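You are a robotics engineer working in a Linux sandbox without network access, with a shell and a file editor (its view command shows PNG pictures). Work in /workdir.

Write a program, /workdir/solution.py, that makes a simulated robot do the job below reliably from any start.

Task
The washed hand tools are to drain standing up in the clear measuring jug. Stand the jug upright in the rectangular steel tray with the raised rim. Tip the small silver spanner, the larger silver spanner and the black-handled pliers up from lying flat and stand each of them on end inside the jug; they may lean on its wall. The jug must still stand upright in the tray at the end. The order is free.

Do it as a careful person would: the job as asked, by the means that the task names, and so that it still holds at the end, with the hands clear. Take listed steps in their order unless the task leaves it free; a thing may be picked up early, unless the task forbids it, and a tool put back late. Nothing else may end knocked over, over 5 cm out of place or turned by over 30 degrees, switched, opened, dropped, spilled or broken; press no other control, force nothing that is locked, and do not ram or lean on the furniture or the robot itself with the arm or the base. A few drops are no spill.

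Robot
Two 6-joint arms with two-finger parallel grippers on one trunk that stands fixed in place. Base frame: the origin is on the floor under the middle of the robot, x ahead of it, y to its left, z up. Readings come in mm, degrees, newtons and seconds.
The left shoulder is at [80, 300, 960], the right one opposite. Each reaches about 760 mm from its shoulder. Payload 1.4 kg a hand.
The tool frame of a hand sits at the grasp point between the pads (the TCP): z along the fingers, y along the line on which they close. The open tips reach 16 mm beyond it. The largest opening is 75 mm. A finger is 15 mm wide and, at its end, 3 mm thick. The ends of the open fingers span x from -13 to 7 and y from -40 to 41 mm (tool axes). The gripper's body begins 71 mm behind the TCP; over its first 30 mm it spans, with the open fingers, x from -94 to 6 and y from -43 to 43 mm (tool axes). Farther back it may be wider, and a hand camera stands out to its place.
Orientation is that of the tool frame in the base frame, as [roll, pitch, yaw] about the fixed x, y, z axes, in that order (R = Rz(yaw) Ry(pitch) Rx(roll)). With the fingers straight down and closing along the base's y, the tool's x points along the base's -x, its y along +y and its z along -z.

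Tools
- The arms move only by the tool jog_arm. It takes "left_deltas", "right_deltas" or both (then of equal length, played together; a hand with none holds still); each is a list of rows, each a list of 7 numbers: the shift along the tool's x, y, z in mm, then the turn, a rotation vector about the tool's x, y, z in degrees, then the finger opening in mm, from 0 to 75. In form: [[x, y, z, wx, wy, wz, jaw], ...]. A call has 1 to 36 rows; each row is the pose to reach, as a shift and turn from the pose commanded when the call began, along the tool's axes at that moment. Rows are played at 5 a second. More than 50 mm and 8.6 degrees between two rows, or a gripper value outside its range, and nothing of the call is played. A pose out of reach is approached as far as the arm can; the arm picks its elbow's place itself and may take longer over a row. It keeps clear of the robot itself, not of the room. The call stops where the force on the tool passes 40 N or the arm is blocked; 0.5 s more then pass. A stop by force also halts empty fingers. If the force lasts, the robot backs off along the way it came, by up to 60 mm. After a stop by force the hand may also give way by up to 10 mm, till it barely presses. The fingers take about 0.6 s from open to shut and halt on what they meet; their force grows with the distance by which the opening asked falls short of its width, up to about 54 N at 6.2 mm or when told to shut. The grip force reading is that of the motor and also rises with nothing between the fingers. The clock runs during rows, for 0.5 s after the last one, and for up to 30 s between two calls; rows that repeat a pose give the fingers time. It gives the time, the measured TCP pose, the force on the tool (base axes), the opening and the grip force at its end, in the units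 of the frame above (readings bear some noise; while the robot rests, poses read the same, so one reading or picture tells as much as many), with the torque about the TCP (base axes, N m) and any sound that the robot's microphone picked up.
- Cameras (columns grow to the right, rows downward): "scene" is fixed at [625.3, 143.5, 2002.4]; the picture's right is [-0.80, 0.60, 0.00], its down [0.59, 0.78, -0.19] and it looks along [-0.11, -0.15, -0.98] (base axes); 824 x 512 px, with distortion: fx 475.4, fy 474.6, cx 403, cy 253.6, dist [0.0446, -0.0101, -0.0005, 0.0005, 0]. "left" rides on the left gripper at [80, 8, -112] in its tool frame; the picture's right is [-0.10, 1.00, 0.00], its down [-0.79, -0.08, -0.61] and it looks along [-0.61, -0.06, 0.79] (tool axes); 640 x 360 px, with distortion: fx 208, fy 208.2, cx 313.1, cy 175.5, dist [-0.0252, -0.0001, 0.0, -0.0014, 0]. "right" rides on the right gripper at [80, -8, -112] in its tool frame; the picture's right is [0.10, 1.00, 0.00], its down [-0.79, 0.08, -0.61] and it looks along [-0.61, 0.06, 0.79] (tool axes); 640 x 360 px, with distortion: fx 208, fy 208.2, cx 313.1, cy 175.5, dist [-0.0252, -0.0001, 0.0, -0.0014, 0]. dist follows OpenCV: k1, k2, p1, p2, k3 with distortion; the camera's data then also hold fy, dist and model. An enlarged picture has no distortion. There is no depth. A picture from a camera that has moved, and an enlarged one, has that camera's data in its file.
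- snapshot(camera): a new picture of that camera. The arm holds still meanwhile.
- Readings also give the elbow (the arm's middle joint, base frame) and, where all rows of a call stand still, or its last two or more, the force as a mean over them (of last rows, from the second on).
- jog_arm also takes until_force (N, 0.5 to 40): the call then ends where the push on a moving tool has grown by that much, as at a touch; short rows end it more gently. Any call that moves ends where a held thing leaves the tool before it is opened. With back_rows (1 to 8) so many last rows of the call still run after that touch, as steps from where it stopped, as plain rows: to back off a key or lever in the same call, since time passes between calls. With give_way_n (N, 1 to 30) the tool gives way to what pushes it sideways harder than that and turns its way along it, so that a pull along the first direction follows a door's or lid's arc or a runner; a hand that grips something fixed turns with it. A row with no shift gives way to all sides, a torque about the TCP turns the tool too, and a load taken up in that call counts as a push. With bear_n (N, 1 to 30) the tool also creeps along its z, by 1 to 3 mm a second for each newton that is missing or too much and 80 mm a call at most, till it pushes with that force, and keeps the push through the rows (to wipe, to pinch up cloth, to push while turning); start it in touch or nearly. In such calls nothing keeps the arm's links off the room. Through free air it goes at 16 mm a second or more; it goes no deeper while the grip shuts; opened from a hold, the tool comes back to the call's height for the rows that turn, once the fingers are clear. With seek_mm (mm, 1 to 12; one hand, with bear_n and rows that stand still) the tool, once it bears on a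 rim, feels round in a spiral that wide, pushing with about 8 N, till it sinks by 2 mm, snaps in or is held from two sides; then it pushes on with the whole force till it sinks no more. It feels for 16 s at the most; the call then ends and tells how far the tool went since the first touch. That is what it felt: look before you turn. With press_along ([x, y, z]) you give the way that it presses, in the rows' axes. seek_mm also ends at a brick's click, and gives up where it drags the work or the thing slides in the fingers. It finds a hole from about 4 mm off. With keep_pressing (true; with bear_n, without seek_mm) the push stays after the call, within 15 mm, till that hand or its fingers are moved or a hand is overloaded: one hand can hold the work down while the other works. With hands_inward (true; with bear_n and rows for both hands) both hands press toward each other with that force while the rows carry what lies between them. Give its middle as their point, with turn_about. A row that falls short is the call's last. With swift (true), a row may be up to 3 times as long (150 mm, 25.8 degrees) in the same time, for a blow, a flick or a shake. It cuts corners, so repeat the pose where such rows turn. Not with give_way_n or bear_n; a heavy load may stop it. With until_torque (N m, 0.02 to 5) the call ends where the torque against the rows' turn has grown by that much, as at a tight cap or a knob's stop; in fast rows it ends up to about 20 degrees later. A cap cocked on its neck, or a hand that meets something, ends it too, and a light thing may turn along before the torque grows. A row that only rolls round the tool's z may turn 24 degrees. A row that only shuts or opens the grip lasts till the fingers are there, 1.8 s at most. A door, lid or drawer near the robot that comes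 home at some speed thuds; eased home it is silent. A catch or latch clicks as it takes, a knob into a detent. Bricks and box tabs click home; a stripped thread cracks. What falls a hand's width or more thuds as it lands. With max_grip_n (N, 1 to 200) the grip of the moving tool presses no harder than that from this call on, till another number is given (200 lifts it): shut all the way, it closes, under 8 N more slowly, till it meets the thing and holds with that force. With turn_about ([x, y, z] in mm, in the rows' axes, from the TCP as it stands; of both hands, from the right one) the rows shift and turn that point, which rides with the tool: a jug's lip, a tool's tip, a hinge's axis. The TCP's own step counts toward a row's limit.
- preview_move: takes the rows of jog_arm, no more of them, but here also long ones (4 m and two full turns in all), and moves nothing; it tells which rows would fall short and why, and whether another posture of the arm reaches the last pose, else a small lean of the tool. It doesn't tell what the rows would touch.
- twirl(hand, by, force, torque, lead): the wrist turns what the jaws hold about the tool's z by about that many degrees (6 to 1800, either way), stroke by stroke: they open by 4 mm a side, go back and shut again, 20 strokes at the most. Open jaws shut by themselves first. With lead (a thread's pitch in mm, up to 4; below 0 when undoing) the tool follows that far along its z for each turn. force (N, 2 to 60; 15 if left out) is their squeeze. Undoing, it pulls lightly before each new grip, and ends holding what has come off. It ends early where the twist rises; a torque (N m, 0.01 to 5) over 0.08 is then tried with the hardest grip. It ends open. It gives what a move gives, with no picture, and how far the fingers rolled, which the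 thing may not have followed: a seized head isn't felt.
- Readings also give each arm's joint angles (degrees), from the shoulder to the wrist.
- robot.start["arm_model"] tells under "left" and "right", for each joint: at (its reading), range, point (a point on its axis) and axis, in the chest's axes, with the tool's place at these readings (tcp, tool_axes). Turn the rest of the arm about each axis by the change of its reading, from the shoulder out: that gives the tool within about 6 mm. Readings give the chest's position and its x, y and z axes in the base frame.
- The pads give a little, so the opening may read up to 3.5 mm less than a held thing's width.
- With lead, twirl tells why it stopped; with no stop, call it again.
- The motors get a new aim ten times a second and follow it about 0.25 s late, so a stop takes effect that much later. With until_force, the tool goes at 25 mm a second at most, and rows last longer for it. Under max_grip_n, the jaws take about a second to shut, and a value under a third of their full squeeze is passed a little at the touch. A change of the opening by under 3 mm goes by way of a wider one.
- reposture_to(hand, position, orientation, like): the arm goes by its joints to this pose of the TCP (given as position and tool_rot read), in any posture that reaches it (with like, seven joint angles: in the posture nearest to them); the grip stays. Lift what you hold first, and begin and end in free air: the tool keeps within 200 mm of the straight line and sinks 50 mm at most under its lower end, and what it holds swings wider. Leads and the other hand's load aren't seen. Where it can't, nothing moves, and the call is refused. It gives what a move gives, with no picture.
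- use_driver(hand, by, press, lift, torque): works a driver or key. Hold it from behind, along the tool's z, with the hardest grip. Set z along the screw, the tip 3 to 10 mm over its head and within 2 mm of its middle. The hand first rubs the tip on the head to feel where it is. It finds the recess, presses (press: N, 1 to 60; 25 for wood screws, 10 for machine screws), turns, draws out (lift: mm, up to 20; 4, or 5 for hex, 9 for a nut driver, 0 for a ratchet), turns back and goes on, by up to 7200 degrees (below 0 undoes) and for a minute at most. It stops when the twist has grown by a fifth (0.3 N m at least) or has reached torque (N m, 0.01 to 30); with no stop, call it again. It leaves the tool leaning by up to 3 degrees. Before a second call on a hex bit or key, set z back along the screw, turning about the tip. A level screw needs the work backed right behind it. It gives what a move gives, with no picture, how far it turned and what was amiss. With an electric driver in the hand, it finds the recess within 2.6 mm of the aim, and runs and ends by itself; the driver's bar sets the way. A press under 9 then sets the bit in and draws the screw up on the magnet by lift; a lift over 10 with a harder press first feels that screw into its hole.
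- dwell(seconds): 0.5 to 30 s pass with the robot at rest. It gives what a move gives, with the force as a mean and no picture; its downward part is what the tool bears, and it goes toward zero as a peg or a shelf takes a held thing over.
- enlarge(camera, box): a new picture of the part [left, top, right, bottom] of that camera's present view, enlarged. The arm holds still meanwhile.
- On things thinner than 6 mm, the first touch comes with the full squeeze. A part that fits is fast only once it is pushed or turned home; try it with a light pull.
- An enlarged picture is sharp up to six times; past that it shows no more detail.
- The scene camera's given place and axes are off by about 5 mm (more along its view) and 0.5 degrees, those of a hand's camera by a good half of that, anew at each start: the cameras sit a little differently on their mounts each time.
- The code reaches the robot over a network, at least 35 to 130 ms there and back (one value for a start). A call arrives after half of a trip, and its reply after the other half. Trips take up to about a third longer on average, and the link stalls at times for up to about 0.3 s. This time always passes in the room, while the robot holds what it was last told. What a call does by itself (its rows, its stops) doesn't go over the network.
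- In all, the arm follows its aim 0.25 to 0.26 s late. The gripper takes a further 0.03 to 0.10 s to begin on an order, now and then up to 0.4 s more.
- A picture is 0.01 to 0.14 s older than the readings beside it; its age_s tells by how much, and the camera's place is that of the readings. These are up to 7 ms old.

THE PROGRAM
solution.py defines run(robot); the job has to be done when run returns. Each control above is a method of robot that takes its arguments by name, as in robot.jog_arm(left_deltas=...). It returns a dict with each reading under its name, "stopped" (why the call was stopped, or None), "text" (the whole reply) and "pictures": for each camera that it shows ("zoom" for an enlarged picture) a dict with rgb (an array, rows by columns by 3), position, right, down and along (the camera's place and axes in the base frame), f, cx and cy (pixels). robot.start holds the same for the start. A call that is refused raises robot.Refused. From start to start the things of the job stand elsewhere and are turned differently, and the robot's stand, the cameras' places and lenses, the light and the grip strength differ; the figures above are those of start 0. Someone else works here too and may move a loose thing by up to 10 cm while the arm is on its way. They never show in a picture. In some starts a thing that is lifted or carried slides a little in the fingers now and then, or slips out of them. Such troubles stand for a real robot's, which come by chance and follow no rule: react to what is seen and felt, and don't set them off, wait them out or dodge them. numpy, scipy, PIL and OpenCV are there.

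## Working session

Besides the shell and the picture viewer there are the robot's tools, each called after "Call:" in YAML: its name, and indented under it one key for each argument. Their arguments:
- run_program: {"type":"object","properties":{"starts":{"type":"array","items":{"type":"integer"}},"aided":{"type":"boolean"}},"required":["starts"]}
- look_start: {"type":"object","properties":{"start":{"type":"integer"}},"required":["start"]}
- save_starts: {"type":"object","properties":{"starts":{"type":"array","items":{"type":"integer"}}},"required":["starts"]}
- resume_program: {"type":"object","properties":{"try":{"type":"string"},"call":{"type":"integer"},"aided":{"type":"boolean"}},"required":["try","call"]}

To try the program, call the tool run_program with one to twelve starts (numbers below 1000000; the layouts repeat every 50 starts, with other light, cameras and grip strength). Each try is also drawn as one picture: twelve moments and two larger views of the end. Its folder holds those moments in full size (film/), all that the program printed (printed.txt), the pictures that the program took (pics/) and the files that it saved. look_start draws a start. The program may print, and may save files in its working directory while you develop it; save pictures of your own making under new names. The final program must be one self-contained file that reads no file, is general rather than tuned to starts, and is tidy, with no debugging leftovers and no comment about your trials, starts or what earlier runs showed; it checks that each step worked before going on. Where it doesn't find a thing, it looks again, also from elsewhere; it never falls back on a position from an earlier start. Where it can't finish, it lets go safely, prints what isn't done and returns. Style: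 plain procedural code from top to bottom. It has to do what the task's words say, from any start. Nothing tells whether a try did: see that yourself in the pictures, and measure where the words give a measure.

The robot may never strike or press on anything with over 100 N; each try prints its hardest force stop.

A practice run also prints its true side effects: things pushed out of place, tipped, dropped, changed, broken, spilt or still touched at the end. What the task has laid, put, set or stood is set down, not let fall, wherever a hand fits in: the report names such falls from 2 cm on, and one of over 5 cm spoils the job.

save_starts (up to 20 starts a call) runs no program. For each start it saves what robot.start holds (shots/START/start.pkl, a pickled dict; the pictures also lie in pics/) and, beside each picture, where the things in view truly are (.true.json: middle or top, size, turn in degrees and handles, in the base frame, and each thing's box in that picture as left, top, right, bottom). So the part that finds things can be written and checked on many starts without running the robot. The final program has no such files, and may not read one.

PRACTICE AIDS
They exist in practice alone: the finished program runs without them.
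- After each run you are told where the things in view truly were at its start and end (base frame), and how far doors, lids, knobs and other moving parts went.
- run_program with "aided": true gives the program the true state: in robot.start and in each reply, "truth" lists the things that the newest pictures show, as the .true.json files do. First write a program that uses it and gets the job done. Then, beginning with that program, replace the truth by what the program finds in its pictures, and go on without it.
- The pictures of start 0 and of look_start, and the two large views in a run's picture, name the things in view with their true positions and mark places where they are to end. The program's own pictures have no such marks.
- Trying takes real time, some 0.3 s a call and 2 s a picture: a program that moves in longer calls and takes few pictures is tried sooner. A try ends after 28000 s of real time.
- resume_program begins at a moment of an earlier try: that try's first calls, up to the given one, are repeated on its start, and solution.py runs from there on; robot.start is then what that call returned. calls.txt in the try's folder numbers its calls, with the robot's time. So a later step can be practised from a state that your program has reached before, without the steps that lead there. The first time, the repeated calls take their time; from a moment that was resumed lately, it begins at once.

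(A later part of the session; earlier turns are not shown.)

Call:
run_program:
  starts: [636,637,638,639,640,641,642,643,644,645,646,647]

```text
start 636: the program ran to its end; ended at 435 s after 266 calls; force stops 0; side effects: none; picture: runs/068_start636/film.png
truly, at the start (base frame, mm): measuring jug middle [507.0, -307.0, 972.0], turned -56.0 degrees; drying tray top [496.0, -2.0, 901.0], turned 38.0 degrees; spanner middle [445.0, 434.0, 903.0], turned 129.0 degrees; oil jug top [499.0, -295.0, 904.0], turned -56.0 degrees; spanner middle [516.0, 253.0, 904.0], turned 71.0 degrees; circlip pliers middle [600.0, 350.0, 905.0], turned -90.0 degrees; pliers handle middle [570.0, 369.0, 906.0], turned to -0.0 degrees (shut 0.0, open 14.0); steel tongs middle [516.0, -636.0, 908.0], turned -90.0 degrees; spanners drawer middle [560.0, -300.0, 740.0], slid to 0.0 (shut 0.0, open 400.0); drying tray middle [496.0, -2.0, 909.0], turned 38.0 degrees; bearings drawer middle [560.0, -300.0, 624.0], slid to 0.0 (shut 0.0, open 400.0); steel parts dish middle [730.0, -480.0, 921.0], turned -90.0 degrees
truly, at the end (base frame, mm): measuring jug middle [505.0, -20.0, 976.0], turned -61.0 degrees; spanner middle [531.0, -14.0, 976.0], turned -5.0 degrees; spanner middle [514.0, -22.0, 987.0], turned 131.0 degrees; circlip pliers middle [492.0, -18.0, 987.0], turned 145.0 degrees; steel tongs middle [516.0, -636.0, 908.0], turned -90.0 degrees
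truly, parts that move: pliers handle turns from 0 (shut) to 14 (open) degrees: -0 at the start, -0 to 1.9 on the way, 0 at the end; spanners drawer slides from 0 (shut) to 400 (open) mm: 0 at the start, 0 to 0 on the way, 0 at the end; bearings drawer slides from 0 (shut) to 400 (open) mm: 0 at the start, 0 to 0 on the way, 0 at the end; bolted input shaft turns from 0 (shut) to 360 (open) degrees: 0 at the start, 0 to 0 on the way, 0 at the end; heater dial turns from 0 (shut) to 90 (open) degrees: 0 at the start, 0 to 0 on the way, 0 at the end; inner mounting bolt turns from 0 (shut) to 14283 (open) degrees: 0 at the start, 0 to 0 on the way, 0 at the end; bolt shank slides from 0 (shut) to 63 (open) mm: 0 at the start, 0 to 0 on the way, 0 at the end
The jug stands in the tray with all three tools in it.

start 637: the program ran to its end; ended at 662 s after 444 calls; force stops 0; side effects: none; picture: runs/068_start637/film.png
truly, at the start (base frame, mm): measuring jug middle [600.0, -168.0, 972.0], turned -52.0 degrees; drying tray top [495.0, 199.0, 901.0], turned 19.0 degrees; spanner middle [428.0, 517.0, 903.0], turned 161.0 degrees; oil jug top [591.0, -156.0, 904.0], turned -52.0 degrees; spanner middle [470.0, 383.0, 904.0], turned 166.0 degrees; circlip pliers middle [612.0, 470.0, 905.0], turned -7.0 degrees; drying tray middle [495.0, 199.0, 909.0], turned 19.0 degrees; spanners drawer middle [560.0, -250.0, 740.0], slid to 0.0 (shut 0.0, open 400.0); steel tongs middle [516.0, -586.0, 908.0], turned -90.0 degrees; pliers handle middle [590.0, 442.0, 906.0], turned to -0.0 degrees (shut 0.0, open 14.0); bearings drawer middle [560.0, -250.0, 624.0], slid to 0.0 (shut 0.0, open 400.0); neutral switch middle [739.0, 204.0, 910.0],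 turned -135.0 degrees; steel parts dish middle [730.0, -430.0, 921.0], turned -90.0 degrees; breather middle [742.0, 183.0, 907.0], turned 37.0 degrees
truly, at the end (base frame, mm): measuring jug middle [518.0, 184.0, 976.0], turned -28.0 degrees; drying tray top [495.0, 199.0, 901.0], turned 19.0 degrees; spanner middle [527.0, 197.0, 973.0], turned 35.0 degrees; spanner middle [512.0, 193.0, 982.0], turned -18.0 degrees; circlip pliers middle [507.0, 187.0, 989.0], turned -150.0 degrees; steel tongs middle [516.0, -586.0, 908.0], turned -90.0 degrees
truly, parts that move: spanners drawer slides from 0 (shut) to 400 (open) mm: 0 at the start, 0 to 0 on the way, 0 at the end; pliers handle turns from 0 (shut) to 14 (open) degrees: -0 at the start, -0 to 8.3 on the way, 1.5 at the end; bearings drawer slides from 0 (shut) to 400 (open) mm: 0 at the start, 0 to 0 on the way, 0 at the end; bolted input shaft turns from 0 (shut) to 360 (open) degrees: 0 at the start, 0 to 0 on the way, 0 at the end; bolt shank slides from 0 (shut) to 63 (open) mm: 0 at the start, 0 to 0 on the way, 0 at the end; inner mounting bolt turns from 0 (shut) to 14283 (open) degrees: 0 at the start, 0 to 0 on the way, 0 at the end; heater dial turns from 0 (shut) to 90 (open) degrees: 0 at the start, 0 to 0 on the way, 0 at the end
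Looking again: the small spanner slipped out of the fingers.
Looking again: the jug is no longer where it was seen.
Looking again: the pliers did not show under the hand.
The jug stands in the tray with all three tools in it.

start 638: the program ran to its end; ended at 439 s after 293 calls; force stops 0; side effects: none; picture: runs/068_start638/film.png
truly, at the start (base frame, mm): measuring jug middle [566.0, -268.0, 972.0], turned 107.0 degrees; drying tray top [493.0, 59.0, 901.0], turned 9.0 degrees; spanner middle [417.0, 309.0, 903.0], turned -127.0 degrees; oil jug top [570.0, -282.0, 904.0], turned 107.0 degrees; spanner middle [519.0, 293.0, 904.0], turned -93.0 degrees; circlip pliers middle [611.0, 338.0, 905.0], turned 78.0 degrees; spanners drawer middle [560.0, -350.0, 740.0], slid to 0.0 (shut 0.0, open 400.0); drying tray middle [493.0, 59.0, 909.0], turned 9.0 degrees; pliers handle middle [637.0, 314.0, 906.0], turned to -0.0 degrees (shut 0.0, open 14.0); bearings drawer middle [560.0, -350.0, 624.0], slid to 0.0 (shut 0.0, open 400.0); steel tongs middle [516.0, -686.0, 908.0], turned -90.0 degrees
truly, at the end (base frame, mm): measuring jug middle [501.0, 75.0, 976.0], turned 96.0 degrees; drying tray top [493.0, 59.0, 901.0], turned 9.0 degrees; spanner middle [531.0, 67.0, 975.0], turned -159.0 degrees; oil jug top [503.0, 61.0, 908.0], turned 96.0 degrees; spanner middle [520.0, 44.0, 988.0], turned 157.0 degrees; circlip pliers middle [502.0, 49.0, 987.0], turned 164.0 degrees; inspection cover middle [500.0, 710.0, 904.0], turned -90.0 degrees; steel tongs middle [516.0, -686.0, 908.0], turned -90.0 degrees
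truly, parts that move: spanners drawer slides from 0 (shut) to 400 (open) mm: 0 at the start, 0 to 0 on the way, 0 at the end; pliers handle turns from 0 (shut) to 14 (open) degrees: -0 at the start, -0 to -0 on the way, 0 at the end; bearings drawer slides from 0 (shut) to 400 (open) mm: 0 at the start, 0 to 0 on the way, 0 at the end; bolted input shaft turns from 0 (shut) to 360 (open) degrees: 0 at the start, 0 to 0 on the way, 0 at the end; bolt shank slides from 0 (shut) to 42 (open) mm: 0 at the start, 0 to 0 on the way, 0 at the end; inner mounting bolt turns from 0 (shut) to 14283 (open) degrees: 0 at the start, 0 to 0 on the way, 0 at the end; bolt shank slides from 0 (shut) to 63 (open) mm: 0 at the start, 0 to 0 on the way, 0 at the end
The jug stands in the tray with all three tools in it.

start 639: the program ran to its end; ended at 414 s after 265 calls; force stops 0; side effects: none; picture: runs/068_start639/film.png
truly, at the start (base frame, mm): measuring jug middle [468.0, -175.0, 972.0], turned 0.0 degrees; drying tray top [481.0, 104.0, 901.0], turned 40.0 degrees; spanner middle [369.0, 464.0, 903.0], turned -103.0 degrees; oil jug top [453.0, -175.0, 904.0], turned 0.0 degrees; spanner middle [454.0, 361.0, 904.0], turned 93.0 degrees; circlip pliers middle [563.0, 451.0, 905.0], turned 72.0 degrees; steel tongs middle [466.0, -586.0, 908.0], turned -90.0 degrees; drying tray middle [481.0, 104.0, 909.0], turned 40.0 degrees; pliers handle middle [586.0, 424.0, 906.0], turned to -0.0 degrees (shut 0.0, open 14.0); neutral switch middle [689.0, 204.0, 910.0], turned -135.0 degrees; heater dial middle [555.0, -718.0, 936.0], turned to 0.0 degrees (shut 0.0, open 90.0); breather middle [692.0, 183.0, 907.0], turned 37.0 degrees; pump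 drive gear middle [711.0, 254.0, 907.0], turned -96.0 degrees; washer middle [690.0, 162.0, 901.0], turned -90.0 degrees; pump ring gear middle [716.0, 254.0, 907.0], turned -95.0 degrees; spanners drawer middle [510.0, -250.0, 740.0], slid to 0.0 (shut 0.0, open 400.0)
truly, at the end (base frame, mm): measuring jug middle [489.0, 103.0, 976.0], turned -3.0 degrees; spanner middle [503.0, 122.0, 977.0], turned 36.0 degrees; oil jug top [474.0, 104.0, 908.0], turned -3.0 degrees; spanner middle [486.0, 66.0, 993.0], turned 92.0 degrees; circlip pliers middle [499.0, 104.0, 994.0], turned -147.0 degrees; steel tongs middle [466.0, -586.0, 908.0], turned -90.0 degrees; inspection cover middle [450.0, 810.0, 904.0], turned -90.0 degrees
truly, parts that move: pliers handle turns from 0 (shut) to 14 (open) degrees: -0 at the start, -0 to -0 on the way, -0 at the end; heater dial turns from 0 (shut) to 90 (open) degrees: 0 at the start, 0 to 0 on the way, 0 at the end; spanners drawer slides from 0 (shut) to 400 (open) mm: 0 at the start, 0 to 0 on the way, 0 at the end; bolted input shaft turns from 0 (shut) to 360 (open) degrees: 0 at the start, 0 to 0 on the way, 0 at the end; bolt shank slides from 0 (shut) to 42 (open) mm: 0 at the start, 0 to 0 on the way, 0 at the end; outer mounting bolt turns from 0 (shut) to 9474 (open) degrees: 0 at the start, 0 to 0 on the way, 0 at the end; bearings drawer slides from 0 (shut) to 400 (open) mm: 0 at the start, 0 to 0 on the way, 0 at the end; inner mounting bolt turns from 0 (shut) to 14283 (open) degrees: 0 at the start, 0 to 0 on the way, 0 at the end
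The jug stands in the tray with all three tools in it.

start 640: the program ran to its end; ended at 525 s after 349 calls; force stops 0; side effects: none; picture: runs/068_start640/film.png
truly, at the start (base frame, mm): measuring jug middle [557.0, -284.0, 972.0], turned 134.0 degrees; drying tray top [483.0, 49.0, 901.0], turned -66.0 degrees; spanner middle [445.0, 414.0, 903.0], turned -178.0 degrees; oil jug top [567.0, -294.0, 904.0], turned 134.0 degrees; spanner middle [548.0, 349.0, 904.0], turned 92.0 degrees; circlip pliers middle [612.0, 436.0, 905.0], turned 93.0 degrees; spanners drawer middle [560.0, -300.0, 740.0], slid to 0.0 (shut 0.0, open 400.0); drying tray middle [483.0, 49.0, 909.0], turned -66.0 degrees; pliers handle middle [643.0, 419.0, 906.0], turned to -0.0 degrees (shut 0.0, open 14.0); bearings drawer middle [560.0, -300.0, 624.0], slid to 0.0 (shut 0.0, open 400.0); steel tongs middle [516.0, -636.0, 908.0], turned -90.0 degrees
truly, at the end (base frame, mm): measuring jug middle [487.0, 33.0, 976.0], turned -100.0 degrees; spanner middle [520.0, 55.0, 976.0], turned 15.0 degrees; spanner middle [485.0, 10.0, 992.0], turned 94.0 degrees; circlip pliers middle [488.0, 35.0, 987.0], turned 163.0 degrees; steel tongs middle [516.0, -636.0, 908.0], turned -90.0 degrees
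truly, parts that move: spanners drawer slides from 0 (shut) to 400 (open) mm: 0 at the start, 0 to 0 on the way, 0 at the end; pliers handle turns from 0 (shut) to 14 (open) degrees: -0 at the start, -0 to 5.8 on the way, -0 at the end; bearings drawer slides from 0 (shut) to 400 (open) mm: 0 at the start, 0 to 0 on the way, 0 at the end; bolted input shaft turns from 0 (shut) to 360 (open) degrees: 0 at the start, 0 to 0 on the way, 0 at the end; bolt shank slides from 0 (shut) to 42 (open) mm: 0 at the start, 0 to 0 on the way, 0 at the end; outer mounting bolt turns from 0 (shut) to 9474 (open) degrees: 0 at the start, 0 to 0 on the way, 0 at the end; bolt shank slides from 0 (shut) to 63 (open) mm: 0 at the start, 0 to 0 on the way, 0 at the end; inner mounting bolt turns from 0 (shut) to 14283 (open) degrees: 0 at the start, 0 to 0 on the way, 0 at the end
The jug stands in the tray with all three tools in it.

start 641: the program ran to its end; ended at 494 s after 339 calls; force stops 0; side effects: none; picture: runs/068_start641/film.png
truly, at the start (base frame, mm): measuring jug middle [671.0, -297.0, 972.0], turned -170.0 degrees; drying tray top [640.0, -52.0, 901.0], turned 108.0 degrees; spanner middle [534.0, 279.0, 903.0], turned -67.0 degrees; oil jug top [685.0, -294.0, 904.0], turned -170.0 degrees; spanner middle [620.0, 207.0, 904.0], turned 99.0 degrees; circlip pliers middle [703.0, 271.0, 905.0], turned 84.0 degrees; spanners drawer middle [660.0, -400.0, 740.0], slid to 0.0 (shut 0.0, open 400.0); pliers handle middle [731.0, 249.0, 906.0], turned to -0.0 degrees (shut 0.0, open 14.0); drying tray middle [640.0, -52.0, 909.0], turned 108.0 degrees; bearings drawer middle [660.0, -400.0, 624.0], slid to 0.0 (shut 0.0, open 400.0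); inspection cover middle [600.0, 660.0, 904.0], turned -90.0 degrees
truly, at the end (base frame, mm): measuring jug middle [618.0, -24.0, 976.0], turned -96.0 degrees; drying tray top [640.0, -52.0, 901.0], turned 108.0 degrees; spanner middle [646.0, -32.0, 977.0], turned 148.0 degrees; spanner middle [634.0, -23.0, 987.0], turned -68.0 degrees; circlip pliers middle [615.0, -22.0, 990.0], turned 165.0 degrees
truly, parts that move: spanners drawer slides from 0 (shut) to 400 (open) mm: 0 at the start, 0 to 0 on the way, 0 at the end; pliers handle turns from 0 (shut) to 14 (open) degrees: -0 at the start, -0 to 1.6 on the way, 1.6 at the end; bearings drawer slides from 0 (shut) to 400 (open) mm: 0 at the start, 0 to 0 on the way, 0 at the end; bolted input shaft turns from 0 (shut) to 360 (open) degrees: 0 at the start, 0 to 0 on the way, 0 at the end; bolt shank slides from 0 (shut) to 63 (open) mm: 0 at the start, 0 to 0 on the way, 0 at the end; inner mounting bolt turns from 0 (shut) to 14283 (open) degrees: 0 at the start, 0 to 0 on the way, 0 at the end
The jug stands in the tray with all three tools in it.

start 642: the program ran to its end; ended at 400 s after 257 calls; force stops 0; side effects: none; picture: runs/068_start642/film.png
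truly, at the start (base frame, mm): measuring jug middle [493.0, -197.0, 972.0], turned -129.0 degrees; drying tray top [513.0, 67.0, 901.0], turned 21.0 degrees; spanner middle [433.0, 307.0, 903.0], turned -87.0 degrees; oil jug top [502.0, -186.0, 904.0], turned -129.0 degrees; spanner middle [511.0, 312.0, 904.0], turned -72.0 degrees; circlip pliers middle [629.0, 343.0, 905.0], turned 64.0 degrees; spanners drawer middle [560.0, -300.0, 740.0], slid to 0.0 (shut 0.0, open 400.0); drying tray middle [513.0, 67.0, 909.0], turned 21.0 degrees; pliers handle middle [648.0, 313.0, 906.0], turned to -0.0 degrees (shut 0.0, open 14.0); bearings drawer middle [560.0, -300.0, 624.0], slid to 0.0 (shut 0.0, open 400.0); steel tongs middle [516.0, -636.0, 908.0], turned -90.0 degrees
truly, at the end (base frame, mm): measuring jug middle [497.0, 37.0, 976.0], turned -99.0 degrees; spanner middle [531.0, 57.0, 976.0], turned -161.0 degrees; oil jug top [499.0, 51.0, 908.0], turned -99.0 degrees; spanner middle [493.0, 14.0, 992.0], turned 99.0 degrees; circlip pliers middle [500.0, 45.0, 986.0], turned 152.0 degrees; steel tongs middle [516.0, -636.0, 908.0], turned -90.0 degrees; inspection cover middle [500.0, 760.0, 904.0], turned -90.0 degrees
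truly, parts that move: spanners drawer slides from 0 (shut) to 400 (open) mm: 0 at the start, 0 to 0 on the way, 0 at the end; pliers handle turns from 0 (shut) to 14 (open) degrees: -0 at the start, -0 to 0.2 on the way, -0 at the end; bearings drawer slides from 0 (shut) to 400 (open) mm: 0 at the start, 0 to 0 on the way, 0 at the end; bolted input shaft turns from 0 (shut) to 360 (open) degrees: 0 at the start, 0 to 0 on the way, 0 at the end; inner mounting bolt turns from 0 (shut) to 14283 (open) degrees: 0 at the start, 0 to 0 on the way, 0 at the end; bolt shank slides from 0 (shut) to 63 (open) mm: 0 at the start, 0 to 0 on the way, 0 at the end
The jug stands in the tray with all three tools in it.

start 643: the program ran to its end; ended at 389 s after 251 calls; force stops 0; side effects: none; picture: runs/068_start643/film.png
truly, at the start (base frame, mm): measuring jug middle [472.0, -436.0, 972.0], turned -164.0 degrees; drying tray top [544.0, -40.0, 901.0], turned -167.0 degrees; spanner middle [454.0, 192.0, 903.0], turned -115.0 degrees; oil jug top [486.0, -432.0, 904.0], turned -164.0 degrees; spanner middle [525.0, 362.0, 904.0], turned -92.0 degrees; circlip pliers middle [603.0, 308.0, 905.0], turned 86.0 degrees; steel tongs middle [516.0, -686.0, 908.0], turned -90.0 degrees; pliers handle middle [632.0, 287.0, 906.0], turned to -0.0 degrees (shut 0.0, open 14.0); spanners drawer middle [560.0, -350.0, 740.0], slid to 0.0 (shut 0.0, open 400.0); bearings drawer middle [560.0, -350.0, 624.0], slid to 0.0 (shut 0.0, open 400.0); heater dial middle [605.0, -818.0, 936.0], turned to 0.0 degrees (shut 0.0, open 90.0); steel parts dish middle [730.0, -530.0, 921.0], turned -90.0 degrees; drying tray middle [544.0, -40.0, 909.0], turned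 -167.0 degrees
truly, at the end (base frame, mm): measuring jug middle [544.0, -56.0, 976.0], turned -103.0 degrees; spanner middle [567.0, -49.0, 972.0], turned 172.0 degrees; oil jug top [547.0, -42.0, 908.0], turned -103.0 degrees; spanner middle [558.0, -55.0, 986.0], turned -51.0 degrees; circlip pliers middle [544.0, -52.0, 989.0], turned 169.0 degrees; steel tongs middle [516.0, -686.0, 908.0], turned -90.0 degrees
truly, parts that move: pliers handle turns from 0 (shut) to 14 (open) degrees: -0 at the start, -0 to 1.1 on the way, 1.1 at the end; spanners drawer slides from 0 (shut) to 400 (open) mm: 0 at the start, 0 to 0 on the way, 0 at the end; bearings drawer slides from 0 (shut) to 400 (open) mm: 0 at the start, 0 to 0 on the way, 0 at the end; heater dial turns from 0 (shut) to 90 (open) degrees: 0 at the start, 0 to 0 on the way, 0 at the end; bolted input shaft turns from 0 (shut) to 360 (open) degrees: 0 at the start, 0 to 0 on the way, 0 at the end; inner mounting bolt turns from 0 (shut) to 14283 (open) degrees: 0 at the start, 0 to 0 on the way, 0 at the end; bolt shank slides from 0 (shut) to 63 (open) mm: 0 at the start, 0 to 0 on the way, 0 at the end
The jug stands in the tray with all three tools in it.

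start 644: the program ran to its end; ended at 400 s after 259 calls; force stops 0; side effects: none; picture: runs/068_start644/film.png
truly, at the start (base frame, mm): measuring jug middle [573.0, -162.0, 972.0], turned -28.0 degrees; drying tray top [558.0, 85.0, 901.0], turned 23.0 degrees; spanner middle [428.0, 485.0, 903.0], turned -60.0 degrees; oil jug top [560.0, -155.0, 904.0], turned -28.0 degrees; spanner middle [530.0, 400.0, 904.0], turned -90.0 degrees; circlip pliers middle [593.0, 406.0, 905.0], turned 86.0 degrees; spanners drawer middle [560.0, -250.0, 740.0], slid to 0.0 (shut 0.0, open 400.0); pliers handle middle [622.0, 385.0, 906.0], turned to -0.0 degrees (shut 0.0, open 14.0); drying tray middle [558.0, 85.0, 909.0], turned 23.0 degrees; steel tongs middle [516.0, -586.0, 908.0], turned -90.0 degrees; bearings drawer middle [560.0, -250.0, 624.0], slid to 0.0 (shut 0.0, open 400.0); neutral switch middle [739.0, 204.0, 910.0], turned -135.0 degrees; steel parts dish middle [730.0, -430.0, 921.0], turned -90.0 degrees
truly, at the end (base frame, mm): measuring jug middle [577.0, 74.0, 976.0], turned -30.0 degrees; spanner middle [602.0, 85.0, 977.0], turned 10.0 degrees; spanner middle [592.0, 73.0, 988.0], turned -66.0 degrees; circlip pliers middle [571.0, 75.0, 986.0], turned -158.0 degrees; steel tongs middle [516.0, -586.0, 908.0], turned -90.0 degrees
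truly, parts that move: spanners drawer slides from 0 (shut) to 400 (open) mm: 0 at the start, 0 to 0 on the way, 0 at the end; pliers handle turns from 0 (shut) to 14 (open) degrees: -0 at the start, -0 to -0 on the way, -0 at the end; bearings drawer slides from 0 (shut) to 400 (open) mm: 0 at the start, 0 to 0 on the way, 0 at the end; bolted input shaft turns from 0 (shut) to 360 (open) degrees: 0 at the start, 0 to 0 on the way, 0 at the end; bolt shank slides from 0 (shut) to 63 (open) mm: 0 at the start, 0 to 0 on the way, 0 at the end; inner mounting bolt turns from 0 (shut) to 14283 (open) degrees: 0 at the start, 0 to 0 on the way, 0 at the end
The jug stands in the tray with all three tools in it.

start 645: the program ran to its end; ended at 463 s after 295 calls; force stops 0; side effects: none; picture: runs/068_start645/film.png
truly, at the start (base frame, mm): measuring jug middle [502.0, -328.0, 972.0], turned -152.0 degrees; drying tray top [503.0, 25.0, 901.0], turned 18.0 degrees; spanner middle [424.0, 419.0, 903.0], turned -83.0 degrees; oil jug top [515.0, -321.0, 904.0], turned -152.0 degrees; spanner middle [496.0, 437.0, 904.0], turned -81.0 degrees; circlip pliers middle [604.0, 389.0, 905.0], turned 83.0 degrees; spanners drawer middle [560.0, -300.0, 740.0], slid to 0.0 (shut 0.0, open 400.0); pliers handle middle [632.0, 367.0, 906.0], turned to -0.0 degrees (shut 0.0, open 14.0); drying tray middle [503.0, 25.0, 909.0], turned 18.0 degrees; bearings drawer middle [560.0, -300.0, 624.0], slid to 0.0 (shut 0.0, open 400.0); steel tongs middle [516.0, -636.0, 908.0], turned -90.0 degrees
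truly, at the end (base frame, mm): measuring jug middle [501.0, 12.0, 976.0], turned -100.0 degrees; drying tray top [503.0, 25.0, 901.0], turned 18.0 degrees; spanner middle [536.0, 26.0, 976.0], turned 165.0 degrees; oil jug top [503.0, 26.0, 908.0], turned -100.0 degrees; spanner middle [502.0, -11.0, 993.0], turned -102.0 degrees; circlip pliers middle [526.0, 12.0, 995.0], turned -180.0 degrees; steel tongs middle [516.0, -636.0, 908.0], turned -90.0 degrees
truly, parts that move: spanners drawer slides from 0 (shut) to 400 (open) mm: 0 at the start, 0 to 0 on the way, 0 at the end; pliers handle turns from 0 (shut) to 14 (open) degrees: -0 at the start, -0 to -0 on the way, -0 at the end; bearings drawer slides from 0 (shut) to 400 (open) mm: 0 at the start, 0 to 0 on the way, 0 at the end; bolted input shaft turns from 0 (shut) to 360 (open) degrees: 0 at the start, 0 to 0 on the way, 0 at the end; inner mounting bolt turns from 0 (shut) to 14283 (open) degrees: 0 at the start, 0 to 0 on the way, 0 at the end; bolt shank slides from 0 (shut) to 63 (open) mm: 0 at the start, 0 to 0 on the way, 0 at the end
Looking again: the small spanner slipped out of the fingers.
The jug stands in the tray with all three tools in it.

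start 646: the program ran to its end; ended at 451 s after 295 calls; force stops 0; side effects: none; picture: runs/068_start646/film.png
truly, at the start (base frame, mm): measuring jug middle [603.0, -276.0, 972.0], turned 126.0 degrees; drying tray top [539.0, 15.0, 901.0], turned -6.0 degrees; spanner middle [405.0, 295.0, 903.0], turned 71.0 degrees; oil jug top [612.0, -288.0, 904.0], turned 126.0 degrees; spanner middle [530.0, 250.0, 904.0], turned -90.0 degrees; circlip pliers middle [623.0, 223.0, 905.0], turned 72.0 degrees; spanners drawer middle [560.0, -400.0, 740.0], slid to 0.0 (shut 0.0, open 400.0); pliers handle middle [646.0, 196.0, 906.0], turned to -0.0 degrees (shut 0.0, open 14.0); drying tray middle [539.0, 15.0, 909.0], turned -6.0 degrees; bearings drawer middle [560.0, -400.0, 624.0], slid to 0.0 (shut 0.0, open 400.0); inspection cover middle [500.0, 660.0, 904.0], turned -90.0 degrees
truly, at the end (base frame, mm): measuring jug middle [533.0, 4.0, 976.0], turned 176.0 degrees; drying tray top [539.0, 15.0, 901.0], turned -6.0 degrees; spanner middle [587.0, -1.0, 976.0], turned -21.0 degrees; oil jug top [548.0, 3.0, 908.0], turned 176.0 degrees; spanner middle [563.0, -16.0, 988.0], turned 111.0 degrees; circlip pliers middle [565.0, -6.0, 995.0], turned 162.0 degrees; inspection cover middle [500.0, 660.0, 904.0], turned -90.0 degrees
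truly, parts that move: spanners drawer slides from 0 (shut) to 400 (open) mm: 0 at the start, 0 to 0 on the way, 0 at the end; pliers handle turns from 0 (shut) to 14 (open) degrees: -0 at the start, -0 to 3.5 on the way, 1 at the end; bearings drawer slides from 0 (shut) to 400 (open) mm: 0 at the start, 0 to 0 on the way, 0 at the end; bolted input shaft turns from 0 (shut) to 360 (open) degrees: 0 at the start, 0 to 0 on the way, 0 at the end; bolt shank slides from 0 (shut) to 42 (open) mm: 0 at the start, 0 to 0 on the way, 0 at the end; outer mounting bolt turns from 0 (shut) to 9474 (open) degrees: 0 at the start, 0 to 0 on the way, 0 at the end; bolt shank slides from 0 (shut) to 63 (open) mm: 0 at the start, 0 to 0 on the way, 0 at the end; inner mounting bolt turns from 0 (shut) to 14283 (open) degrees: 0 at the start, 0 to 0 on the way, 0 at the end
The jug stands in the tray with all three tools in it.

start 647: the program ran to its end; ended at 384 s after 262 calls; force stops 0; side effects: none; picture: runs/068_start647/film.png
truly, at the start (base frame, mm): measuring jug middle [576.0, -279.0, 972.0], turned -38.0 degrees; drying tray top [472.0, -17.0, 901.0], turned -28.0 degrees; spanner middle [385.0, 307.0, 903.0], turned 88.0 degrees; oil jug top [564.0, -270.0, 904.0], turned -38.0 degrees; spanner middle [480.0, 300.0, 904.0], turned -90.0 degrees; circlip pliers middle [565.0, 319.0, 905.0], turned -79.0 degrees; pliers handle middle [532.0, 332.0, 906.0], turned to -0.0 degrees (shut 0.0, open 14.0); steel tongs middle [466.0, -686.0, 908.0], turned -90.0 degrees; drying tray middle [472.0, -17.0, 909.0], turned -28.0 degrees; spanners drawer middle [510.0, -350.0, 740.0], slid to 0.0 (shut 0.0, open 400.0); neutral switch middle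 [689.0, 104.0, 910.0], turned -135.0 degrees; pump drive gear middle [711.0, 154.0, 907.0], turned -96.0 degrees
truly, at the end (base frame, mm): measuring jug middle [487.0, -32.0, 976.0], turned -40.0 degrees; spanner middle [491.0, -29.0, 969.0], turned 133.0 degrees; spanner middle [491.0, -24.0, 983.0], turned -66.0 degrees; circlip pliers middle [474.0, -29.0, 988.0], turned 153.0 degrees; steel tongs middle [466.0, -686.0, 908.0], turned -90.0 degrees; inspection cover middle [450.0, 710.0, 904.0], turned -90.0 degrees
truly, parts that move: pliers handle turns from 0 (shut) to 14 (open) degrees: -0 at the start, -0 to -0 on the way, -0 at the end; spanners drawer slides from 0 (shut) to 400 (open) mm: 0 at the start, 0 to 0 on the way, 0 at the end; bolted input shaft turns from 0 (shut) to 360 (open) degrees: 0 at the start, 0 to 0 on the way, 0 at the end; bolt shank slides from 0 (shut) to 63 (open) mm: 0 at the start, 0 to 0 on the way, 0 at the end; bearings drawer slides from 0 (shut) to 400 (open) mm: 0 at the start, 0 to 0 on the way, 0 at the end; inner mounting bolt turns from 0 (shut) to 14283 (open) degrees: 0 at the start, 0 to 0 on the way, 0 at the end
The jug stands in the tray with all three tools in it.
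```

```bash
cd /workdir; cmp solution.py keep/solution_v11.py && echo same; grep -c slipped runs/06[78]_*/printed.txt | grep -v ":0"; grep -h "missed" runs/06[78]_*/printed.txt; python - <<'EOF'
import glob
from PIL import Image, ImageDraw
W,H=400,250
out=Image.new('RGB',(W*4,H*3))
for i,s in enumerate(range(636,648)):
    im=sorted(glob.glob(f'/workdir/runs/068_start{s}/pics/*_zoom.png'))[-1]
    a=Image.open(im).convert('RGB').resize((W,H)); ImageDraw.Draw(a).text((4,4),f'{s}',fill=(255,0,255)); out.paste(a,(W*(i%4),H*(i//4)))
out.save('/workdir/pics/ends2.png')
EOF
```

```text
same
runs/067_start624/printed.txt:1
runs/067_start626/printed.txt:2
runs/067_start629/printed.txt:2
runs/067_start630/printed.txt:2
runs/067_start631/printed.txt:1
runs/068_start637/printed.txt:1
runs/068_start645/printed.txt:1
Looking again: the fingers missed the small spanner.
```

View /workdir/pics/ends2.png

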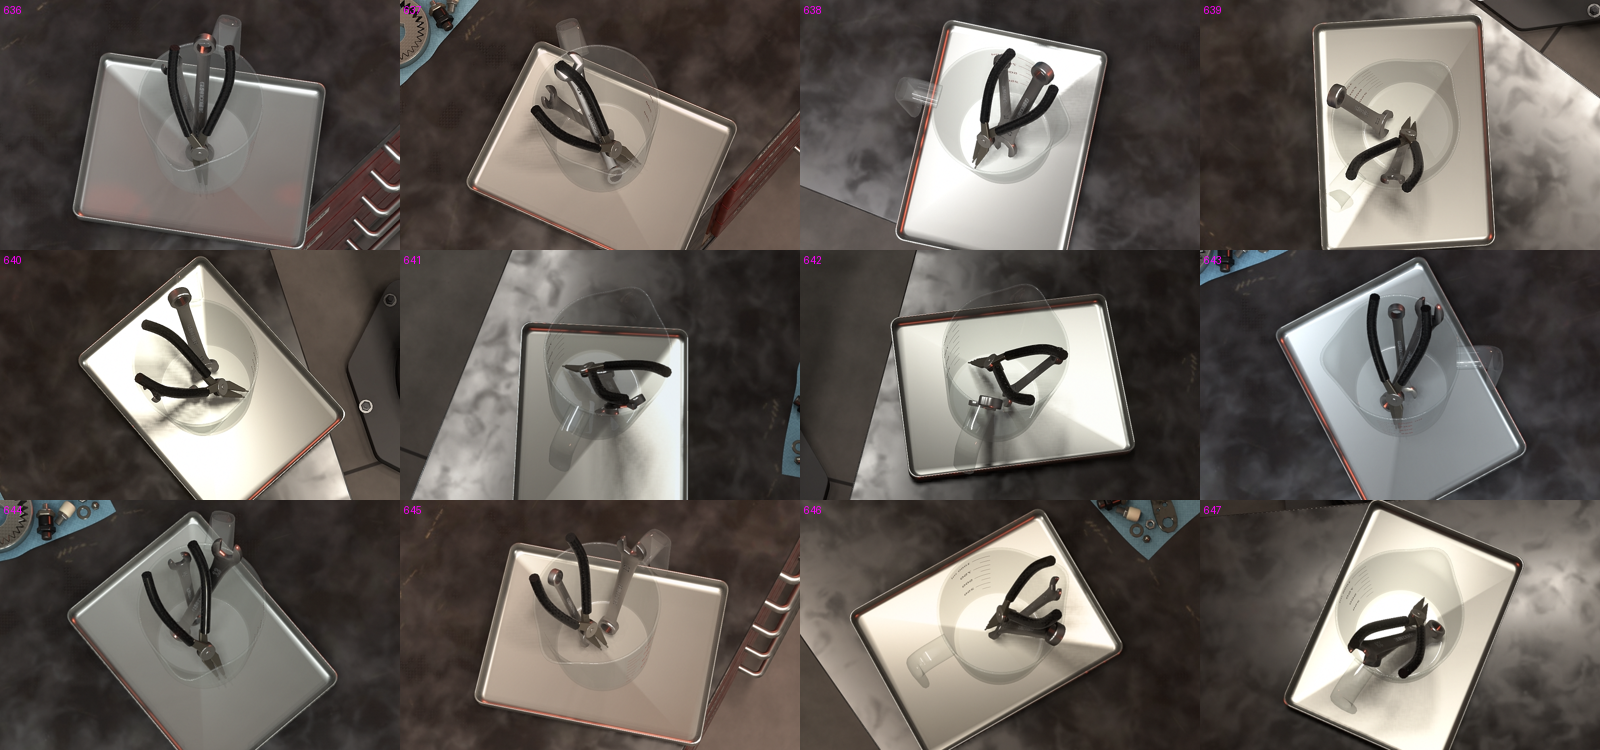

